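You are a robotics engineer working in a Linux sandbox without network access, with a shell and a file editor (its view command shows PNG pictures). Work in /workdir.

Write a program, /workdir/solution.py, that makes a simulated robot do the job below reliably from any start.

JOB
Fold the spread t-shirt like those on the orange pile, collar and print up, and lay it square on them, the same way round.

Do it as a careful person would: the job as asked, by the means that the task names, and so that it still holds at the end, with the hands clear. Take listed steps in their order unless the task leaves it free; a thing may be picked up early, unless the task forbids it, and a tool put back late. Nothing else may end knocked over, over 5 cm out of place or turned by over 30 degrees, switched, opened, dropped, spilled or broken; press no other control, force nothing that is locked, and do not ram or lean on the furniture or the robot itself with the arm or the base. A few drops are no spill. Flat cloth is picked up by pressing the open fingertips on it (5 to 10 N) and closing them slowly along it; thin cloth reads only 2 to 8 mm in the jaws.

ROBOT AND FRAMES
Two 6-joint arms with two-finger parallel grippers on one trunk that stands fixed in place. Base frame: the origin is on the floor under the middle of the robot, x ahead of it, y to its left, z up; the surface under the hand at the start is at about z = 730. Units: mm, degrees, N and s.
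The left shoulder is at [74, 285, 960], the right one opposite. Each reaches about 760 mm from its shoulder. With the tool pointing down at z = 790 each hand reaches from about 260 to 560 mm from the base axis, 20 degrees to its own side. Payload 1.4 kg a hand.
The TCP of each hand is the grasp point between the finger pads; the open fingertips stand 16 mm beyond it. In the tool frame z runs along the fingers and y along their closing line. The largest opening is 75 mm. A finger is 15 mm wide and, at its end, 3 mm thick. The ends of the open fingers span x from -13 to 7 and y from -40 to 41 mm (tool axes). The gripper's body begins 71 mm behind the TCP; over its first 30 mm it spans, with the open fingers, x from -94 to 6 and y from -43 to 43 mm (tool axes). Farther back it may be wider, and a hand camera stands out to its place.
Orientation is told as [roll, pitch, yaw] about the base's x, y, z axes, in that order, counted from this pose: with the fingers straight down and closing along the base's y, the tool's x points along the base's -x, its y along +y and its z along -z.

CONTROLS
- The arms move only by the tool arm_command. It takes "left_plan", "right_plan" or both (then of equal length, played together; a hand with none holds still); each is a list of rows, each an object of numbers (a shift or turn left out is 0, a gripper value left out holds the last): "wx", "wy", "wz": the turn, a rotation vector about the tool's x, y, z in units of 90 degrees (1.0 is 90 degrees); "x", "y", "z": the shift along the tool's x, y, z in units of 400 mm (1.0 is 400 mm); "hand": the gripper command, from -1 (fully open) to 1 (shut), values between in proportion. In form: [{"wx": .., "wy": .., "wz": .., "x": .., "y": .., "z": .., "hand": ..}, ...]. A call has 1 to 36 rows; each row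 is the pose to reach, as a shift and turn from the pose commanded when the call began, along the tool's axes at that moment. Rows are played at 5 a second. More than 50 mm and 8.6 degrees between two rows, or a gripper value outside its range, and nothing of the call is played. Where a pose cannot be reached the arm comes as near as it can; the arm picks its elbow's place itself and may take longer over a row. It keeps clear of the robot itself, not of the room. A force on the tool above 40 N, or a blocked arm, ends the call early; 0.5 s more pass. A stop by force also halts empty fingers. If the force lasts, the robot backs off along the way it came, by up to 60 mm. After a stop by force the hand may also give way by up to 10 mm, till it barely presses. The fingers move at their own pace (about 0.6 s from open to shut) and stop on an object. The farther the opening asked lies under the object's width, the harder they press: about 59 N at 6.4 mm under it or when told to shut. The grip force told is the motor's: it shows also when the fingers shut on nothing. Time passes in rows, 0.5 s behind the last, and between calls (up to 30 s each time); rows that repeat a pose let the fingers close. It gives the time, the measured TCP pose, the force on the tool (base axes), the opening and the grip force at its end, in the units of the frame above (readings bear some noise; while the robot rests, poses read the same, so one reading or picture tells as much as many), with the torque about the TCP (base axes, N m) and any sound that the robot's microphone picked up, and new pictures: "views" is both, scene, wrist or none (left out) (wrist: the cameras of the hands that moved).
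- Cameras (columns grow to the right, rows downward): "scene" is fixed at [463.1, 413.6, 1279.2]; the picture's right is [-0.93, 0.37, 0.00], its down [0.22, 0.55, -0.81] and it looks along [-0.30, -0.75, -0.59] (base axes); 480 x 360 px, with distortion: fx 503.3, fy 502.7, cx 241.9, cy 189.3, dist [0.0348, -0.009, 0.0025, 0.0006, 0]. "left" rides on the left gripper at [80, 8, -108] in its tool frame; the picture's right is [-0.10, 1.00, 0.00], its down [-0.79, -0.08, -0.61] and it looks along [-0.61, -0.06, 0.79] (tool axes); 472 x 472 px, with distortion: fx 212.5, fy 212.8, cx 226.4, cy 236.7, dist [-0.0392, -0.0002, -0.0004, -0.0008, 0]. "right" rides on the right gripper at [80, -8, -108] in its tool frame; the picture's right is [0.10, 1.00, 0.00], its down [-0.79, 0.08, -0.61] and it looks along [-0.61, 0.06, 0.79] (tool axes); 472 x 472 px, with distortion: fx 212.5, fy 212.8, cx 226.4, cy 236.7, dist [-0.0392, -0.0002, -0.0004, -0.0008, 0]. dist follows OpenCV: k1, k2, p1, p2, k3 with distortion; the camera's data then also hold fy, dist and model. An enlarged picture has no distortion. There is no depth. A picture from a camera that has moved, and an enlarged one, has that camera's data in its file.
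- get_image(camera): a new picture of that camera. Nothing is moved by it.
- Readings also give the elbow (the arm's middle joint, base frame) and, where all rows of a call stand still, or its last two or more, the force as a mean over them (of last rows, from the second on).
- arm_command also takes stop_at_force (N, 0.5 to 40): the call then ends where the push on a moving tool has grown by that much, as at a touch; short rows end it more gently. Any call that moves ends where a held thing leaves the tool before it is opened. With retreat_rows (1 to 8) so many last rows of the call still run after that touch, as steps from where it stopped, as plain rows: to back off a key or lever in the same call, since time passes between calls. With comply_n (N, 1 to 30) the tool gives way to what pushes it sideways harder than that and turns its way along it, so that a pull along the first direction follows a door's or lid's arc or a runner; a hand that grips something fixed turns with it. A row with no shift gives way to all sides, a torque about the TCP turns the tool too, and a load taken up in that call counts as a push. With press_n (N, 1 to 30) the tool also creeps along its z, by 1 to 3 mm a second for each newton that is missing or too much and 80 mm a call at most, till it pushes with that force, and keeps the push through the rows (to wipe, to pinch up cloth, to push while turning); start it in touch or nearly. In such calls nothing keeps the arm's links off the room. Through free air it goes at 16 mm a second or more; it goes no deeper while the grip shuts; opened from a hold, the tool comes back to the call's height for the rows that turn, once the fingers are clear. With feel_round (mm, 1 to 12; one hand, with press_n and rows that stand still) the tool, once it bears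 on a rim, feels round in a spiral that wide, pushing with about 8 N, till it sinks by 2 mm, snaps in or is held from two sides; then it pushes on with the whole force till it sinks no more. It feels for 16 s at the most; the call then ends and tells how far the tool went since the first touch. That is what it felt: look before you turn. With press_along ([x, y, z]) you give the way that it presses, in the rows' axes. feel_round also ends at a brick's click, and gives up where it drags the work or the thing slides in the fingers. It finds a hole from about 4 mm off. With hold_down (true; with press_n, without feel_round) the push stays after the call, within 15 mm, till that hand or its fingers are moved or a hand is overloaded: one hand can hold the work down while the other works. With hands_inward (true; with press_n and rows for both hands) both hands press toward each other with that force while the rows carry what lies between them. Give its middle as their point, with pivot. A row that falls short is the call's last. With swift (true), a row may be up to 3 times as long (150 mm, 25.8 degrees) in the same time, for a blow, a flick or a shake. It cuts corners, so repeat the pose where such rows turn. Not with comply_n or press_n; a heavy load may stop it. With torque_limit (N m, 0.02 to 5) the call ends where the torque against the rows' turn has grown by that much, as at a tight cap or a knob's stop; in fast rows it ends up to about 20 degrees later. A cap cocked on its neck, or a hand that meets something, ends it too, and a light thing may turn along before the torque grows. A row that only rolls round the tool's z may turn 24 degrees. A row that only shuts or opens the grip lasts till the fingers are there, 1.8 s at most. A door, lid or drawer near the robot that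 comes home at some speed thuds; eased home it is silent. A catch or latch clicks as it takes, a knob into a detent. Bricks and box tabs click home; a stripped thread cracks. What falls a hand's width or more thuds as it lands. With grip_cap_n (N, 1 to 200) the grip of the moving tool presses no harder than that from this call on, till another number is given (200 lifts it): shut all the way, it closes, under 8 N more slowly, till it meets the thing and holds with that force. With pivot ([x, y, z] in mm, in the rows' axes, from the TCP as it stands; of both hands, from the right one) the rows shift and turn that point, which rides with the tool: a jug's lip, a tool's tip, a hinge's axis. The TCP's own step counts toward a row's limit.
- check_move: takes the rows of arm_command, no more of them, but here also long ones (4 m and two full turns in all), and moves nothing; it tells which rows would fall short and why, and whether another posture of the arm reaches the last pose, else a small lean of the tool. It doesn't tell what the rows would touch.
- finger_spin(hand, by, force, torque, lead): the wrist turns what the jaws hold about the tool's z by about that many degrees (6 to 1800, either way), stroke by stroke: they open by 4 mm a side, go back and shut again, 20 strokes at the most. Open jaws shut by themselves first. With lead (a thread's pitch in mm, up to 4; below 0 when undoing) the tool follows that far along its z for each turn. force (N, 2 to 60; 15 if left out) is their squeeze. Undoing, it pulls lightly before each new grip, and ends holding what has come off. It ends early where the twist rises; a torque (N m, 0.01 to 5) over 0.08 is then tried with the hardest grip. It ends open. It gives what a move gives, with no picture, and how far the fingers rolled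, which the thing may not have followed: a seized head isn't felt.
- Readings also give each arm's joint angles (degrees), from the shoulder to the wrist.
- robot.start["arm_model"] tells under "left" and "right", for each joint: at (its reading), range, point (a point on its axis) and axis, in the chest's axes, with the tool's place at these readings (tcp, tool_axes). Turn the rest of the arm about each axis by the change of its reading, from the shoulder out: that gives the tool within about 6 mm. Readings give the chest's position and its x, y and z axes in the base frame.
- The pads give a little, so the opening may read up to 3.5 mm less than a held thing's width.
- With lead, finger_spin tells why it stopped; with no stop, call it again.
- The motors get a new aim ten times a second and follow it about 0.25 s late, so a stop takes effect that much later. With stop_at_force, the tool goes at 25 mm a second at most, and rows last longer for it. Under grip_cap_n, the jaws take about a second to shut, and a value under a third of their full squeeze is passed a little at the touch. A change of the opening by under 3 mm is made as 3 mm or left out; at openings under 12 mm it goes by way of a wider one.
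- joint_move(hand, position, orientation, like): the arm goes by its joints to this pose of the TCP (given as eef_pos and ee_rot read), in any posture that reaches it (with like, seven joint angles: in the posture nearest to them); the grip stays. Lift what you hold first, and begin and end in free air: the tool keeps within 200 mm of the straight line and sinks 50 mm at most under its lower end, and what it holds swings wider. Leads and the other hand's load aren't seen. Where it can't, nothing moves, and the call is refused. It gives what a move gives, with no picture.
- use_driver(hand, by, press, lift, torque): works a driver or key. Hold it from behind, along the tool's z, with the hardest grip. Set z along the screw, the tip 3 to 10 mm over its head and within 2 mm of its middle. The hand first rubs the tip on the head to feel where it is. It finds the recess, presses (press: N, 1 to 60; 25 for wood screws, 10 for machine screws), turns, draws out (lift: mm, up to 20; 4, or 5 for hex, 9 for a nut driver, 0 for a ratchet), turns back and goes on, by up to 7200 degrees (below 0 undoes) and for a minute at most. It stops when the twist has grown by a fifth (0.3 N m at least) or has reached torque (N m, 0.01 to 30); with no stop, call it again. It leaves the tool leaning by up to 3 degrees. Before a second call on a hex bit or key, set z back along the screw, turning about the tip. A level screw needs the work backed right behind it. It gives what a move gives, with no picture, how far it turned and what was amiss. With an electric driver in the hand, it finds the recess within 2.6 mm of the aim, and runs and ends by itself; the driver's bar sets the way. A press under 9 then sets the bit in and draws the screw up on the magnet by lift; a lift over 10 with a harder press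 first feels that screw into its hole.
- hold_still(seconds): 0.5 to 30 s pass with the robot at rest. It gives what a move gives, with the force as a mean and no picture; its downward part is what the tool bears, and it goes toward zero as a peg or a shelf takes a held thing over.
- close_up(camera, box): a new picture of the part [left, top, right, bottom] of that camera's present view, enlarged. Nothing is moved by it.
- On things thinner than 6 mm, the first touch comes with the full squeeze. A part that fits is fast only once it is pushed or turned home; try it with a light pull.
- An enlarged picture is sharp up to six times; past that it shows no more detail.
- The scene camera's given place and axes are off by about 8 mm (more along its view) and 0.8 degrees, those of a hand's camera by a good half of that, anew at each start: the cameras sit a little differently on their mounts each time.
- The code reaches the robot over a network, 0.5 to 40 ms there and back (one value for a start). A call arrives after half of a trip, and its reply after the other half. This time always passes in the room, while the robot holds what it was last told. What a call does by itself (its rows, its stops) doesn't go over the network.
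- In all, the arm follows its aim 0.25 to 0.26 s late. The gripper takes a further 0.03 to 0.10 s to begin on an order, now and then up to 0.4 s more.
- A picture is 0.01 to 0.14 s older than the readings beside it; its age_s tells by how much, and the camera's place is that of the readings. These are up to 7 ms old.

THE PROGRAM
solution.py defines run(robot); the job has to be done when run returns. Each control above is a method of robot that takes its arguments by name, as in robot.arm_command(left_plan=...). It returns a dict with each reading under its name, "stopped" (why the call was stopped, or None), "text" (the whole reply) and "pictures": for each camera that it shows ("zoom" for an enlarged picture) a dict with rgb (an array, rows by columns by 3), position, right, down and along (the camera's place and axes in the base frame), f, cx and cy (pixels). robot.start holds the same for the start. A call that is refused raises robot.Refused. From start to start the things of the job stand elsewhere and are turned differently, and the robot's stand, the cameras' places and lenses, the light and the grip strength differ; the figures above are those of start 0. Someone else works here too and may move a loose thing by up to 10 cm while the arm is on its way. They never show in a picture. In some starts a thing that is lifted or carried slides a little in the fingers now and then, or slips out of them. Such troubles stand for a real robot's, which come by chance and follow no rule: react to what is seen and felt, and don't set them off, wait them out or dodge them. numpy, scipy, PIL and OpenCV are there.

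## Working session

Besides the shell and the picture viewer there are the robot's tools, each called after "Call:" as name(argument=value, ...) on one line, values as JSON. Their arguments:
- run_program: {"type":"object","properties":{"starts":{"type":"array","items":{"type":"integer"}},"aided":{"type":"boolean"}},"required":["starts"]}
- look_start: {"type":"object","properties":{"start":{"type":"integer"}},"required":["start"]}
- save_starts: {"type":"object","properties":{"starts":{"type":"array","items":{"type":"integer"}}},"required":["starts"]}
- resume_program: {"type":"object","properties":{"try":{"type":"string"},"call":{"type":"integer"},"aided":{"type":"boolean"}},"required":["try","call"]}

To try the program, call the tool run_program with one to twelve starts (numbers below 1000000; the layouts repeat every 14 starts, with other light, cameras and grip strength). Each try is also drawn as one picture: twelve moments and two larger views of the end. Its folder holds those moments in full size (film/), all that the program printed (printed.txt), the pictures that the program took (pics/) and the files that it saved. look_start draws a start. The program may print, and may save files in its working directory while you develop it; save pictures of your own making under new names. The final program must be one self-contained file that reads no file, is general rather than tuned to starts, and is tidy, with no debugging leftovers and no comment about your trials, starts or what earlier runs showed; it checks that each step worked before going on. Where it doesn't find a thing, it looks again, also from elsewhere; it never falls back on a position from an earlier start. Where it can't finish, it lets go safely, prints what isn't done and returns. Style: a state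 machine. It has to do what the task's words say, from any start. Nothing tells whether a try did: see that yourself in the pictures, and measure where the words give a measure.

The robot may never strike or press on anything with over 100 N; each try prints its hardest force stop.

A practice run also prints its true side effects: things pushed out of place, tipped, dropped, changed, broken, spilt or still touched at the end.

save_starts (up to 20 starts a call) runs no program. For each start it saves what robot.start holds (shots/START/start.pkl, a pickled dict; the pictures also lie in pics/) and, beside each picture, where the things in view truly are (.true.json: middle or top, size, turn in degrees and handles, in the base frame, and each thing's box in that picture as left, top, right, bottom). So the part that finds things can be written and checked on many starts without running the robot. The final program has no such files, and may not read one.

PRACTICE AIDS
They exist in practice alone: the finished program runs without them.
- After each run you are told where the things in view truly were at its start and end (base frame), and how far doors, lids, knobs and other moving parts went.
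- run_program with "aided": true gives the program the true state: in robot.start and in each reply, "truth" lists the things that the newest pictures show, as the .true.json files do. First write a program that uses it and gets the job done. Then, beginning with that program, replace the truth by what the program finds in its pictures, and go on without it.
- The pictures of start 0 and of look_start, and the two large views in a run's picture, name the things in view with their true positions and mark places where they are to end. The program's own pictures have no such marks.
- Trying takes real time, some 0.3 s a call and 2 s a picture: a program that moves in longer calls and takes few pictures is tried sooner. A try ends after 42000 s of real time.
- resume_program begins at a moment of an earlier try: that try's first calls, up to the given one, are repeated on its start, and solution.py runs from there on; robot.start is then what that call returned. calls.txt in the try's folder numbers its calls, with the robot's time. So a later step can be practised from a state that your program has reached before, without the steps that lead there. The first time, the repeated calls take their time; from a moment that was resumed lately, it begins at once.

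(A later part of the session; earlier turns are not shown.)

View /workdir/tmp/a.png

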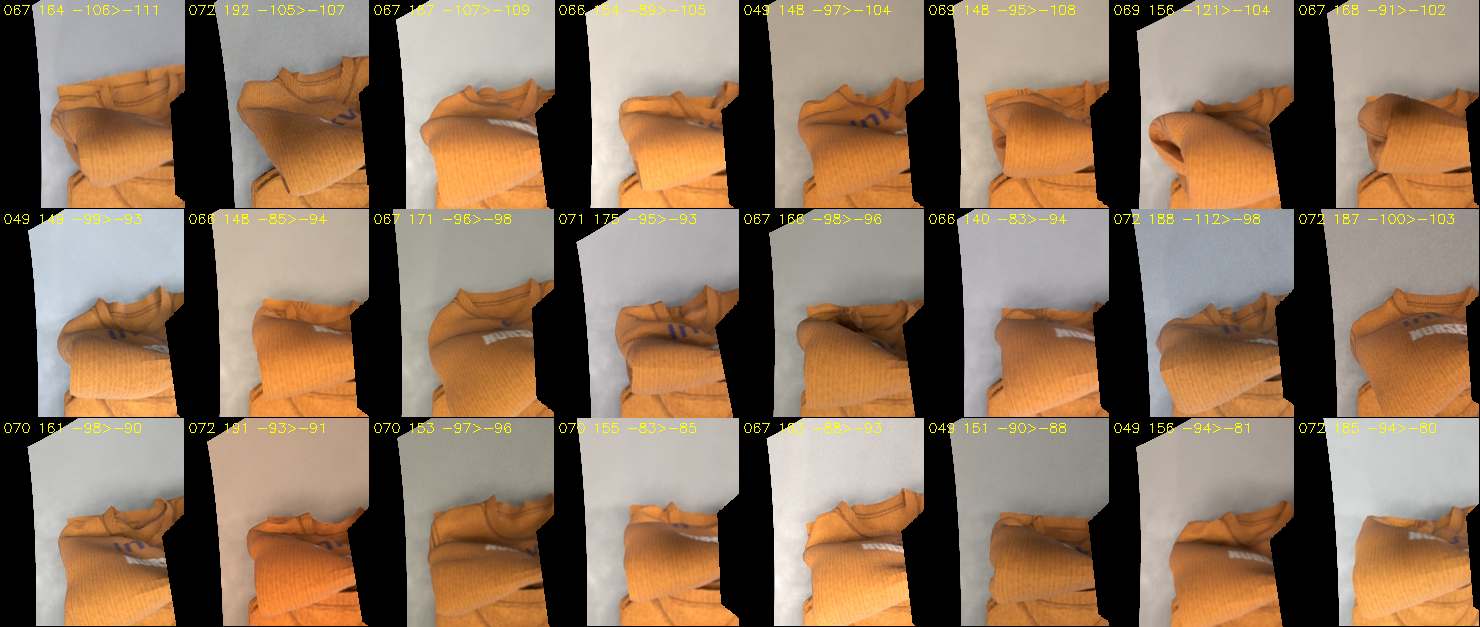

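```bash
cd /workdir && ls && cat build.sh && wc -l p*_*.py && cat p5_job.py
```

```text
__pycache__
build.sh
cal.py
cal2.py
cal3.py
core.py
dev.py
exp.py
final.py
final_solution.py
kin.py
layvar.py
mock.py
mont.py
off.py
p1_head.py
p2_arm.py
p3_vision.py
p4_motion.py
p5_job.py
per.py
pics
rel.py
res.py
runs
shots
show.py
solution.py
stage.py
start0
t1.py
t10.py
t10f.py
t11.py
t12.py
t13.py
t14.py
t15.py
t16.py
t17.py
t18.py
t19.py
t2.py
t20.py
t21.py
t22.py
t23.py
t24.py
t25.py
t26.py
t27.py
t28.py
t29.py
t3.py
t30.py
t31.py
t32.py
t33.py
t34.py
t35.py
t36.py
t37.py
t38.py
t39.py
t4.py
t40.py
t41.py
t42.py
t43.py
t44.py
t45.py
t46.py
t47.py
t48.py
t49.py
t5.py
t50.py
t51.py
t52.py
t53.py
t54.py
t55.py
t56.py
t57.py
t58.py
t59.py
t6.py
t60.py
t61.py
t62.py
t63.py
t64.py
t65.py
t66.py
t67.py
t68.py
t69.py
t7.py
t70.py
t71.py
t72.py
t73.py
t74.py
t75.py
t76.py
t77.py
t78.py
t79.py
t8.py
t9.py
tmp
vis.py
wrap.py
cat p1_head.py p2_arm.py p3_vision.py p4_motion.py p5_job.py > core.py
   90 p1_head.py
  166 p2_arm.py
  272 p3_vision.py
  111 p4_motion.py
  647 p5_job.py
 1286 total

# ---------------------------------------------------------------- the job

PILE_TOP = TABLE + 60
PILE_FORM = [187.0, 166.0, PILE_TOP - 4]
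SQUARE = np.array([(-1, -1), (1, -1), (1, 1), (-1, 1)]) * 90.0
WIDTH, DEPTH, THICKNESS = 170.0, 182.0, 30.0  # of the folded shirt
FOLD = WIDTH / 2
TOLERANCE = 25.0
SURVEY_SPOTS = [(440, 30), (490, 110), (400, -50)]
PILE_SPOTS = [(360, -420), (460, -320), (330, -550)]
MOST_DRAGS, MOST_SETBACKS = 8, 5

# Sliding the spread shirt: the middle of its weight, its radius of gyration, and where a fingertip may drag it.
MIDDLE, GYRATION = np.array([185.0, 0.0]), 140.0
DRAG_SPOTS = [(50, 35), (60, 100), (100, 160), (125, 195), (170, 115), (235, 115), (300, 115), (365, 115), (365, 40)]
READY_ANGLE = 42.0

# Turning it over: the grips on the fold line, and the hands' way as (x, z) on either side of y = WORK_Y.
FLIP_GRIPS, FLIP_OPENING = {"left": (368.0, FOLD + 5), "right": (60.0, FOLD + 5)}, 50.0
WORK_Y = 105.0
HANG = (222.0, 1045.0)
LAY = [(245.0, 1022.0), (400.0, 895.0), (510.0, 785.0), (552.0, 748.0)]

# A grip on an edge: its place, the edge's outward direction, the hand's yaw, how far in it bites,
# the angle by which the outer finger dips below the inner one, and how far friction holds the hand back.
Edge = namedtuple("Edge", "uv outward yaw bite dip lag", defaults=[0.0, 0.0])
# The point of the shirt that a hand holds, and how far off the expected place that hand saw the shirt.
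Hold = namedtuple("Hold", "uv offset")
EDGE_OPENING = 48.0
LEAST_BITE = 20.0  # with less cloth than this between them, the fingers slide off the edge
RETRIES = (7.0, 13.0)  # how much deeper the fingers bite after a miss
SIDE_EDGES = {"left": Edge(np.array([370.0, HALF_BODY]), 90, 0, 27), "right": Edge(np.array([130.0, 221.4]), 58, -32, 30)}
SIDE_LOOP = {"left": 7.0, "right": 15.0}  # cloth taken up by the fold's round
STRIP_WIDTHS = np.array([WIDTH - 6, WIDTH - 1])  # at the shoulders, which widen when they are turned over, and at the hem

# Halving: the grips on the shoulders, with v counted from the side fold.
SHOULDER_EDGES = {"left": Edge(np.array([20.0, -7.0]), 135, -135, 22, 3, 10), "right": Edge(np.array([20.0, 7.0]), 220, -50, 22)}
# Yaw, tilt and roll that keep the hands apart while they hold both shoulders.
WAITING = (-15, 42, -15)
RISING = {"left": (-25, 33, -10), "right": (30, 14, 22)}
ALOFT = {"left": (5, 15, -33), "right": (18, 24, 30)}
LANDING = {"left": (3, 20, -30), "right": (20, 28, 30)}
# The shoulders' way, as distance from the hem and height: the draw, on to the top of the arc, and down.
DRAW, ARC_UP, ARC_DOWN, LANDED = (292, 110), [(185, 110), (143, 114)], [(102, 120), (66, 90), (42, 52)], (34, 20)
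HEM_Y = 100.0  # the hem is drawn this far, into both hands' reach
LEAD = {"left": -5.0, "right": 5.0}  # each hand's pull along the strip in the draw
SPREAD = {"left": 3.0, "right": -18.0}  # each hand's pull across the strip, which keeps it taut
BRUSH = {"left": (30.0, 12.0), "right": (-15.0, 17.0)}  # the direction and lift with which each hand brushes its shoulder flat

# Carrying: the bite on the fold, then the way as place, height, twist and roll of the hand.
BITE_ROLL, BITE_SLIDE, BITE_CLEARANCE = 40.0, 32.0, 4.0
# Places count from the pile's collar, heights from the table; the twist is a share of the whole turn.
CARRYING = [((-105, -160), 35, 0.1, 35), ((-125, -45), 50, 0.55, 18), ((-80, 7), 112, 0.95, -10), ((-20, 7), 140, 1, -15)]
# Places count from the pile's fold, heights from its top; the hand stays high until the shirt's end is over the edge.
LAYING = [((-146, 7), 92, -10), ((-86, 7), 85, 5), ((-53, 7), 55, 22), ((-35, 7), 28, 35), ((-23, 7), 18, 40)]
TRAIL = 2.0  # degrees by which the shirt trails the turning hand
HANGING = np.array([(-170, -110), (10, -110), (10, 110), (-170, 110)], float)  # what the carried shirt hides, from the grip

# Smoothing: where each stroke begins, counted from the fold, and its direction; none may catch in the neck opening.
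STROKES = [((-70, 10), 90), ((-70, -10), -90), ((-78, 55), 170), ((-78, -55), -170)]
STROKE_OPENING, STROKE_HEIGHT, STROKE_FORCE, STROKE_ROLL, STROKE_LAG = 15.0, 6.0, 5.0, 8.0, 4.0

# The form that each state works on, its nominal sizes, and the directions in which it may lie.
FORMS = {"shift": (spread_shape, [], range(-180, 180, 6)),
         "side": (flipped_shape, [FOLD] * 2, range(60, 121, 6)),
         "halve": (strip_shape, [FOLD] * 4, range(60, 121, 6)),
         "carry": (folded_shape, [DEPTH, WIDTH, CLOTH + 12], range(-180, -89, 6))}
LEFT_TO_DO = {**dict.fromkeys(("survey", "shift", "flip"), "the shirt is not folded"),
              **dict.fromkeys(("side", "halve"), "the shirt is only partly folded"),
              **dict.fromkeys(("carry", "lay"), "the folded shirt is not on the pile"),
              **dict.fromkeys(("smooth", "inspect"), "the shirt does not lie smooth and square on the pile")}


def attitude(yaw, skew, tilt, roll):
    return tool(yaw + skew, 0, roll) @ turn([0, -tilt, 0])


def dragged(pose, spots, moves, steps=8):
    """Middle and direction of the spread shirt after a fingertip has dragged each spot by each move."""
    finger, middle = np.array(spots, float), np.tile(place(pose, MIDDLE), (len(spots), 1))
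    angle, step = np.full(len(spots), pose[2]), moves / steps
    for _ in range(steps):
        arm = finger - middle
        spin = (arm[:, 0] * step[:, 1] - arm[:, 1] * step[:, 0]) / (GYRATION ** 2 + (arm ** 2).sum(1))
        c, s = np.cos(spin), np.sin(spin)
        finger = finger + step
        middle = finger - np.c_[c * arm[:, 0] - s * arm[:, 1], s * arm[:, 0] + c * arm[:, 1]]
        angle = angle + np.degrees(spin)
    return middle, angle


def find_folded(view, form):
    """The folded shirt of about this form that a view shows print up, or None; the print tells which end is which."""
    pose = search([view], *folded_shape(np.r_[0, 0, 0, form]), range(0, 360, 10), 6.0)[0]
    middle = place(pose, (form[0] / 2, 0))
    ink = view.ink(middle, form[2])
    if ink is None:
        return None
    angle = wrap(pose[2] + 90 * np.round(wrap(bearing(ink - middle) - pose[2]) / 90))
    return np.r_[middle - heading(angle) * form[0] / 2, angle, form]


def find_again(shape, guess, spread, views, swing=18):
    """Measure a known thing, searching for it if it is not where it was; also tells how well it matches."""
    if likeness(views, *shape(guess)) < 0.6:
        pose = search(views, *shape(np.r_[0, 0, 0, guess[3:]]), guess[2] + np.arange(-swing, swing + 1, 6))[0]
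        guess = np.r_[pose, guess[3:]]
    found = fit(shape, guess, spread, views, rough=20.0)[0]
    return found, likeness(views, *shape(found))


class Job:
    """The state machine: each state is a method that returns the name of the next."""

    def __init__(self, robot):
        self.hands = Hands(robot)
        self.arms = self.hands.arms
        self.first = self.hands.views(robot.start)
        self.shape, self.shirt = spread_shape, None
        self.pile = None
        self.drags, self.setbacks = 0, []

    def step(self, state):
        """Carry out one state; trouble leads to recover, and too much of it to give_up."""
        try:
            return getattr(self, state)()
        except (Trouble, self.hands.robot.Refused) as trouble:
            print(f"{state}: {trouble}")
            self.note("TROUBLE", trouble)
            self.setbacks.append(state)
            if state == "give_up":
                return None
            return "recover" if len(self.setbacks) < MOST_SETBACKS else "give_up"

    def note(self, *things):
        pass

    def note_look(self, *cameras):
        pass

    # ------------------------------------------------------------ seeing

    def look_at(self, sights):
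        """Pictures from each hand's (point, yaw, distance)."""
        poses = {side: self.arms[side].viewing(*sight) for side, sight in sights.items()}
        self.hands.go(poses, dict.fromkeys(poses, OPEN), rest=1)
        return self.hands.look(*poses)

    def overview(self, middle, distance=400.0):
        x, y = np.clip(middle, (380, -60), (500, 120))
        return self.look_at({"left": (at((x, y + 150), CLOTH), -10, distance),
                             "right": (at((x, y - 150), CLOTH), 10, distance)}) + self.hands.look("scene")

    @property
    def pile_middle(self):
        return place(self.pile, (self.pile[3] / 2, 0))

    def without_pile(self, views):
        for view in views:
            for z in (TABLE, PILE_TOP):
                view.ignore(self.pile_middle + SQUARE, z)
        return views

    def outline(self, shirt=None):
        return self.shape(self.shirt if shirt is None else shirt)

    def middle(self):
        polygon = self.outline()[0]
        return (polygon.min(0) + polygon.max(0)) / 2

    def locate(self, views, spread, swing=18):
        """Find the shirt in the form that it should have by now, and measure that form."""
        shirt, like = find_again(self.shape, self.shirt, spread, views, swing)
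        self.note("located", shirt, like, likeness(views, *self.outline()))
        if like < 0.6:
            raise Trouble("the shirt does not look as it should")
        self.shirt = shirt

    def track(self, view):
        """The shirt's pose as one hand's camera sees it from close by, leaving out what the other hand holds up."""
        form = self.shirt[3:]
        self.without_pile([view])
        holding = [arm for arm in self.arms.values() if arm.holds]
        for arm in holding:
            view.ignore(place(np.r_[arm.tip[:2], self.shirt[2]], SQUARE), CLOTH)
        pose = fit(lambda p: self.shape(np.r_[p, form]), self.shirt[:3], (7, 7, 1.5), [view])[0]
        like = likeness([view], *self.outline(np.r_[pose, form]), reach=280)
        self.note("tracked", view.arm.side, pose - self.shirt[:3], like)
        if like < 0.45 and not holding:
            raise Trouble("the shirt has been moved")
        return np.r_[pose, form]

    def pile_view(self, middle, second=False):
        return self.look_at({"right": (at(middle, PILE_TOP), *((-50, 270) if second else (0, 340)))})[0]

    def find_pile(self):
        """Measure the pile's top shirt, looking first where the pile was last seen."""
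        for spot in ([] if self.pile is None else [self.pile_middle]) + PILE_SPOTS:
            views = [self.pile_view(spot)]
            views[0].ignore(*self.outline())
            guess = find_folded(views[0], PILE_FORM)
            if guess is None:
                continue
            views.append(self.pile_view(place(guess, (guess[3] / 2, 0)), second=True))
            views[1].ignore(*self.outline())
            pile = fit(folded_shape, guess, [20, 20, 10, 10, 10, 2], views)[0]
            self.note("pile", pile, likeness(views, *folded_shape(pile)))
            if likeness(views, *folded_shape(pile)) > 0.75:
                self.pile = pile
                return
        raise Trouble("the pile is not to be seen")

    def follow_pile(self):
        """Look past the hanging shirt, and measure the pile anew if it has been moved meanwhile."""
        view = self.hands.look("right")[0]
        for z in (CLOTH, PILE_TOP):
            view.ignore(place(np.r_[self.arms["right"].tip[:2], self.pile[2]], HANGING), z)
        self.note("pile in place", likeness([view], *folded_shape(self.pile)))
        if likeness([view], *folded_shape(self.pile)) < 0.8:
            pile, like = find_again(folded_shape, self.pile, [40, 40, 10, 1, 1, 1], [view])
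            if like > 0.9:
                self.pile = pile

    def find_laid(self):
        """Measure the shirt that has been laid on the pile; it lies higher than those below, and so looks larger."""
        views = [self.pile_view(self.pile_middle), self.pile_view(self.pile_middle, second=True)]
        guess = find_folded(views[0], self.pile[3:] + (0, 0, THICKNESS))
        if guess is None:
            raise Trouble("no print shows on top of the pile")
        rise = fit(folded_shape, guess, [20, 20, 8, 1, 1, 40], views, rough=20.0)[0][5] - self.pile[5]
        laid = fit(folded_shape, guess, [20, 20, 8, 15, 15, 1], views, rough=20.0)[0]
        self.note("laid", laid - self.pile, rise, likeness(views, *folded_shape(laid)))
        if rise < THICKNESS / 2 or likeness(views, *folded_shape(laid)) < 0.7:
            raise Trouble("no folded shirt has come to lie on the pile")
        return laid

    def find_hem(self, hem):
        """The frame at the middle of the hem, as the left hand sees it while the shoulders hang over it."""
        def end(p):
            return place(p, [(-300, -p[3]), (0, -p[3]), (0, p[3]), (-300, p[3])]), CLOTH + 6

        view, half = self.hands.look("left")[0], self.shirt[[4, 6]].mean()
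        view.keep_edges(place(hem, [(-120, -half - 45), (50, -half - 45), (50, half + 45), (-120, half + 45)]), CLOTH)
        found, _, agree = fit(end, np.r_[hem, half], [15, 18, 4, 3], [view], rough=20.0)
        self.note("hem", found[:3], found[:3] - hem, agree, len(view.edge))
        return found[:3] if agree[0] > 0.7 else hem

    # ------------------------------------------------------------ handling

    def approach(self, side, pose):
        p, R = pose
        return [self.arms[side].holding(p + R @ FINGERTIP + UP * lift, R) for lift in (HOVER + 40, HOVER)]

    def hover(self, poses):
        """Bring the open hands over these poses; returns each one's picture."""
        if not all(poses.values()):
            raise Trouble("the shirt lies out of reach")
        self.hands.move({side: self.approach(side, pose) for side, pose in poses.items()}, dict.fromkeys(poses, OPEN), rest=1)
        return dict(zip(poses, self.hands.look(*poses)))

    def press_on(self, poses, opening):
        """Press the open fingertips on the cloth; returns each hand's picture."""
        self.hands.go({side: raised(pose, 48) for side, pose in poses.items()}, dict.fromkeys(poses, opening))
        self.hands.press(poses, PINCH_FORCE)
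< truncated lines 388-503 >
... + across, yaw, roll=BITE_ROLL)
        self.track(self.hover({"right": pose})["right"])
        self.hands.go({"right": raised(pose, 45)})
        self.hands.press({"right": pose}, 3.0)
        skimming = raised(pose, arm.tip[2] - (pose[0] + pose[1] @ FINGERTIP)[2] + BITE_CLEARANCE)
        self.hands.go({"right": raised(skimming, 12)})
        self.hands.go({"right": skimming})
        self.note_look("right")
        self.hands.go({"right": (skimming[0] - at(out, 0) * BITE_SLIDE, skimming[1])}, step=12.0)
        shares = np.linspace(0, 1, 7)[1:]
        p, R = arm.goal
        self.hands.send({"right": arm.aims([(p - across * (1, 1, 0.75) * share, R) for share in shares])},
                        {"right": OPEN * (1 - shares)})
        self.hands.grip({"right": SHUT})
        self.note_look("right")
        arm.goal = arm.pose
        self.check_hold(["right"], "the fingers did not catch the fold")

    def stroke(self, start, direction):
        """Smooth the laid shirt: one finger holds it down while the other, a little higher, brushes outward."""
        arm, sign = self.arms["right"], 1 if direction % 360 < 180 else -1
        pose = arm.touching(at(start, PILE_TOP + STROKE_HEIGHT), direction % 180 - 90, roll=sign * STROKE_ROLL)
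        if pose is None:
            return
        p, R = pose
        widths = np.linspace(STROKE_OPENING, OPEN, 7)[1:]
        self.hands.go({"right": raised((p, R), 55)}, {"right": STROKE_OPENING})
        self.hands.press({"right": (p, R)}, STROKE_FORCE)
        self.hands.slide({"right": [sign * R[:, 1] * (STROKE_LAG + (width - STROKE_OPENING) / 2) for width in widths]}, {"right": widths})
        self.hands.go({"right": raised(arm.goal, 55)}, step=28.0)

    def let_go(self):
        """Set down what is held, open the hands and take them up and apart."""
        def move_tips(shifts):
            self.hands.go({side: self.arms[side].holding(self.arms[side].tip + shift, self.arms[side].goal[1])
                           for side, shift in shifts.items()}, step=25.0)

        def drop(tip):
            over_pile = self.pile is not None and np.linalg.norm(tip[:2] - self.pile_middle) < 190
            return UP * min((PILE_TOP if over_pile else TABLE) + 30 - tip[2], 3)

        holding = {side: drop(arm.tip) for side, arm in self.arms.items() if arm.opening < 10}
        if holding:
            move_tips(holding)
            self.hands.grip(dict.fromkeys(holding, 40.0))
        for level, apart in ((TABLE + 70, 0), (PILE_TOP + 110, 50)):
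            move_tips({side: (0, sign * apart, max(level - self.arms[side].tip[2], 0)) for side, sign in zip(SIDES, (1, -1))})
        self.hands.reset()
        self.hands.go(PARK, dict.fromkeys(SIDES, OPEN))

    # ------------------------------------------------------------ states

    def survey(self):
        first, self.first = self.first, []
        for spot in SURVEY_SPOTS:
            views = self.overview(spot)
            pose = search(views, mirrored(PATTERN), CLOTH, range(-180, 180, 6))[0]
            self.shirt = fit(spread_shape, pose, [40, 40, 10], views, rough=20.0)[0]
            self.note("spread", self.shirt, likeness(views, *self.outline()))
            if likeness(views, *self.outline()) > 0.5:
                break
        else:
            raise Trouble("no spread shirt is to be seen")
        x, y = np.clip(place(self.shirt, MIDDLE), (380, -60), (480, 120))
        views += self.look_at({"left": (at((x, y + 130), CLOTH), -70, 340), "right": (at((x, y - 130), CLOTH), 70, 340)})
        views += self.look_at({"left": (at((x + 60, y + 150), CLOTH), 35, 280),
                               "right": (at((x - 40, y - 150), CLOTH), -30, 280)})
        self.shirt, errors, agree = fit(spread_shape, self.shirt, [40, 40, 10], first + views, learn=True)
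        self.note("calibrated", self.shirt, agree, *errors.values())
        if any(share < 0.6 for share, view in zip(agree, first + views) if view.arm and len(view.edge) > 60):
            raise Trouble("the pictures of the shirt do not agree")
        for arm, error in errors.items():
            arm.error = error
            arm.goal = arm.pose
        self.find_pile()
        return "shift"

    def shift(self):
        self.locate(self.without_pile(self.overview(self.middle())), [40, 40, 10], swing=60)
        if self.ready_to_flip():
            return "flip"
        middle = place(self.shirt, MIDDLE)
        goal = np.array([np.clip(middle[0], 445, 470), max(np.clip(middle[1], 0, 100), self.pile_middle[1] + 360)])
        spots = np.array([(u, v * sign) for u, v in DRAG_SPOTS for sign in (1, -1)], float)
        moves = np.array([heading(a) * d for a in range(0, 360, 10) for d in range(40, 281, 20)])
        uv, move = np.repeat(spots, len(moves), 0), np.tile(moves, (len(spots), 1))
        xy = place(self.shirt, uv)
        ends, angles = dragged(self.shirt, xy, move)
        length = np.linalg.norm(move, axis=1)
        pushing = ((mirrored(PATTERN)[:, None] - uv) * local(np.r_[0, 0, self.shirt[2]], move)).sum(2).max(0) / length
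        cost = ((((ends - goal) / [18, 45]) ** 2).sum(1) + (wrap(angles - READY_ANGLE) / 7) ** 2
                + (length / 120) ** 2 + (pushing / 90) ** 2)
        self.drags += 1
        for k in np.argsort(cost)[:400 if self.drags <= MOST_DRAGS else 0]:
            for side, arm in self.arms.items():
                yaw = bearing(xy[k] + move[k] / 2 - arm.base[:2])
                route = [arm.touching(at(xy[k] + move[k] * share, CLOTH), yaw, 34) for share in (0, 0.5, 1)]
                if all(route) and min(p[0] for p, _ in route) > 265:
                    self.note("drag", side, uv[k], move[k], ends[k], angles[k], cost[k])
                    self.drag(side, route)
                    self.shirt = np.r_[place(np.r_[ends[k], angles[k]], -MIDDLE), angles[k]]
                    return "shift"
        raise Trouble("the shirt cannot be slid within reach")

    def flip(self):
        poses = self.flip_poses(dict.fromkeys(SIDES, self.shirt))
        closer = self.flip_poses({side: self.track(view) for side, view in self.hover(poses).items()})
        self.press_on({side: closer[side] or poses[side] for side in SIDES}, FLIP_OPENING)
        self.pinch(dict.fromkeys(SIDES, (0, 0)), FLIP_OPENING)
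        self.check_hold(SIDES, "the fingers did not catch the cloth")
        left, right = (self.arms[side].tip[:2] for side in SIDES)
        middle, angle, half = (left + right) / 2, bearing(left - right), np.linalg.norm(left - right) / 2 + 1.5

        def follow(stations, **pace):
            self.hands.move({side: [self.arms[side].holding(at(xy + sign * half * heading(yaw), z), tool(yaw))
                                    for xy, z, yaw in stations] for side, sign in zip(SIDES, (1, -1))}, **pace)
            self.check_hold(SIDES)

        hang = np.array([HANG[0], WORK_Y])
        follow([(middle, 790, angle)], step=25.0)
        follow([(middle + (hang - middle) * share, z, angle + (90 - angle) * spun)
                for share, z, spun in ((0, 900, 0.2), (0.2, 1000, 0.6), (0.5, HANG[1], 0.9), (1, HANG[1], 1))], step=32.0, rest=2)
        self.note_look("scene")
        follow([(np.array([x, WORK_Y]), z, 90) for x, z in LAY], step=27.0)
        self.release(45.0, dict.fromkeys(SIDES, UP * 10))
        self.shape = flipped_shape
        self.shirt = np.array([LAY[-1][0] + 27 - FOLD, WORK_Y - 215, 90, FOLD, FOLD])
        return "side"

    def side(self):
        self.locate(self.without_pile(self.overview((400, self.middle()[1]))), [30, 30, 8, 15, 15])
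        top, bottom = np.clip(STRIP_WIDTHS - self.shirt[3:5], FOLD - 10, FOLD + 4)
        holds = self.take_edges(SIDE_EDGES, 1.0)
        self.shirt[:2] += np.mean([self.arms[side].tip[:2] - place(self.shirt, uv) - offset
                                   for side, (uv, offset) in holds.items()], axis=0)
        routes = {}
        for side, edge in SIDE_EDGES.items():
            u, v = edge.uv - heading(edge.outward) * edge.bite
            fold = top + (bottom - top) * u / LENGTH + SIDE_LOOP[side]
            routes[side] = [self.arms[side].holding(
                at(place(self.shirt, (u, fold + (v - fold) * np.cos(a))), CLOTH + 14 * a / np.pi + max(v - fold, 35) * 0.75 * np.sin(a)),
                tool(self.shirt[2] + edge.yaw * np.cos(a))) for a in np.radians([40, 65, 90, 115, 140, 160, 180])]
        self.hands.move(routes, step=25.0)
        self.release(36.0, {side: at(heading(self.shirt[2] - 90) * 40, lift) for side, lift in zip(SIDES, (0, 9))})
        self.shape, self.shirt = strip_shape, np.r_[self.shirt, top, bottom]
        return "halve"

    def halve(self):
        self.locate(self.without_pile(self.overview(self.middle())), [20, 20, 5, 8, 8, 20, 20])
        top, bottom = (self.shirt[5:7] - self.shirt[3:5]) / 2
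        width = self.shirt[3:7].sum() / 2
        holds = self.take_shoulders()
        self.note("grips", *[x for hold in holds.values() for x in hold])
        shoulders = np.mean([hold.uv[0] for hold in holds.values()])
        line = np.r_[place(self.shirt, (0, top)), self.shirt[2] + np.degrees((bottom - top) / LENGTH)]
        draw = LENGTH - (HEM_Y - line[1]) / heading(line[2])[1]
        hem = np.r_[place(line, (LENGTH - draw, 0)), line[2]]

        def station(side, back, height, attitudes, lead=0):
            """A hand that holds the cloth nearer to the collar keeps farther from the fold, so that both sides are taut."""
            u, v = holds[side].uv
            back, height = (back, height) + unit(np.array([back - DEPTH, height])) * (shoulders - u + lead * LEAD[side])
            return self.arms[side].holding(at(place(hem, (-back, v - top + SPREAD[side])), CLOTH + height),
                                           attitude(hem[2] - 90, *attitudes[side]))

        def follow(stations, **pace):
            self.hands.move({side: [station(side, *point) for point in stations] for side in SIDES}, step=25.0, **pace)
            self.check_hold(SIDES)

        lifted = LENGTH - draw - shoulders + 15
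        follow([(lifted, 35, RISING, 1), ((lifted + DRAW[0]) / 2, DRAW[1] * 0.7, ALOFT, 1), (*DRAW, ALOFT, 1), (*DRAW, ALOFT, 1)]
               + [(*point, ALOFT) for point in ARC_UP], rest=1)
        hem = self.find_hem(hem)
        follow([(*point, ALOFT, -1.5) for point in ARC_DOWN] + [(*LANDED, LANDING, -1.5)])
        self.release(18.0, {side: at(heading(hem[2] + outward) * 45, lift) for side, (outward, lift) in BRUSH.items()})
        self.shape = folded_shape
        self.shirt = np.r_[place(hem, (10, 0)), hem[2] - 180, DEPTH, width + 4, CLOTH + 12]
        self.hands.go({"left": self.arms["left"].holding(self.arms["left"].tip + (0, 150, 60), tool(-10))})
        self.hands.go({"left": PARK["left"]})
        return "carry"

    def carry(self):
        self.find_pile()
        views = [view for yaw, ahead in ((0, 0), (45, 40))
                 for view in self.look_at({"right": (at(place(self.shirt, (DEPTH / 2 + ahead, 0)), CLOTH), yaw, 290)})]
        self.locate(self.without_pile(views), [20, 20, 5, 12, 8, 1])
        self.bite()
        arm = self.arms["right"]
        yaw, spin = self.shirt[2] + 90, wrap(self.pile[2] - self.shirt[2]) - TRAIL
        self.note("bite", *((self.shirt[3], 0) + local(self.shirt, arm.tip[:2]) * (-1, 1)))
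        route = ([(arm.tip[:2] + heading(self.shirt[2]) * 25, 25, 0, BITE_ROLL)]
                 + [(place(self.pile, uv), *rest) for uv, *rest in CARRYING])
        self.hands.move({"right": [arm.holding(at(xy, TABLE + z), tool(yaw + spin * share, 0, roll)) for xy, z, share, roll in route]},
                        step=28.0, rest=1)
        self.check_hold(["right"])
        return "lay"

    def lay(self):
        arm = self.arms["right"]
        self.follow_pile()

        def laying(uv, z, most):
            """The hand rolls toward the robot no farther than the robot's stand allows."""
            tip = at(place(self.pile, np.add(uv, (self.pile[3], 0))), PILE_TOP + z)
            for roll in np.arange(most, -36, -5):
                R = tool(self.pile[2] + 90 - TRAIL, 0, roll)
                if arm.clears(tip - R @ FINGERTIP, R):
                    break
            return arm.holding(tip, R)

        self.hands.move({"right": [laying(*point) for point in LAYING]}, step=20.0)
        self.check_hold(["right"])
        self.note_look("right", "scene")
        self.hands.grip({"right": 40.0})
        p, R = arm.goal
        back = p + R @ FINGERTIP - R[:, 2] * 40 + at(heading(self.pile[2]), 0) * 8
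        self.hands.move({"right": [arm.holding(back, R), arm.holding(back + UP * 90, R)]}, step=20.0)
        return "smooth"

    def smooth(self):
        laid = self.find_laid()
        for uv, direction in STROKES:
            self.stroke(place(laid, np.add(uv, (laid[3], 0))), laid[2] + direction)
        return "inspect"

    def inspect(self):
        laid = self.find_laid()
        self.hands.go(PARK)
        self.note_look("scene")
        top, below = (local(self.pile, folded_shape(shirt)[0]) for shirt in (laid, self.pile))
        edges = np.abs(np.r_[top.min(0) - below.min(0), top.max(0) - below.max(0)]).max()
        size = np.abs(laid[3:5] - self.pile[3:5]).max()
        verdict = "Done" if max(edges, size) <= TOLERANCE else "Not done neatly"
        print(f"{verdict}: the shirt lies on the pile, its size off by {size:.0f} mm and its edges by up to {edges:.0f} mm")
        return None

    def recover(self):
        """Let go, see what form the shirt is in, and go on from there."""
        self.let_go()
        if self.pile is None:
            return "survey"
        for spot in SURVEY_SPOTS:
            views, found = self.without_pile(self.overview(spot)), []
            for state, (shape, sizes, angles) in FORMS.items():
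                shirt = np.r_[search(views, *shape(np.r_[0, 0, 0, sizes]), angles)[0], sizes]
                shirt = fit(shape, shirt, [20, 20, 6] + [8] * len(sizes), views, rough=20.0)[0]
                found.append((likeness(views, *shape(shirt)), state, shape, shirt))
            self.note("forms", *[(state, round(like, 2)) for like, state, _, _ in found])
            like, state, shape, shirt = max(found, key=lambda entry: entry[0])
            if like > 0.75 and shape is folded_shape:
                views = self.look_at({"right": (at(place(shirt, (DEPTH / 2, 0)), CLOTH), 0, 290)})
                shirt = find_folded(self.without_pile(views)[0], FORMS[state][1])
            if like > 0.75 and shirt is not None:
                self.shape, self.shirt = shape, shirt
                return state
        return "inspect" if {"carry", "lay", "smooth", "inspect"} & set(self.setbacks) else "give_up"

    def give_up(self):
        print("Not done:", next(LEFT_TO_DO[state] for state in reversed(self.setbacks) if state in LEFT_TO_DO))
        self.let_go()
        return None


def run(robot):
    job, state = Job(robot), "survey"
    while state:
        state = job.step(state)
```

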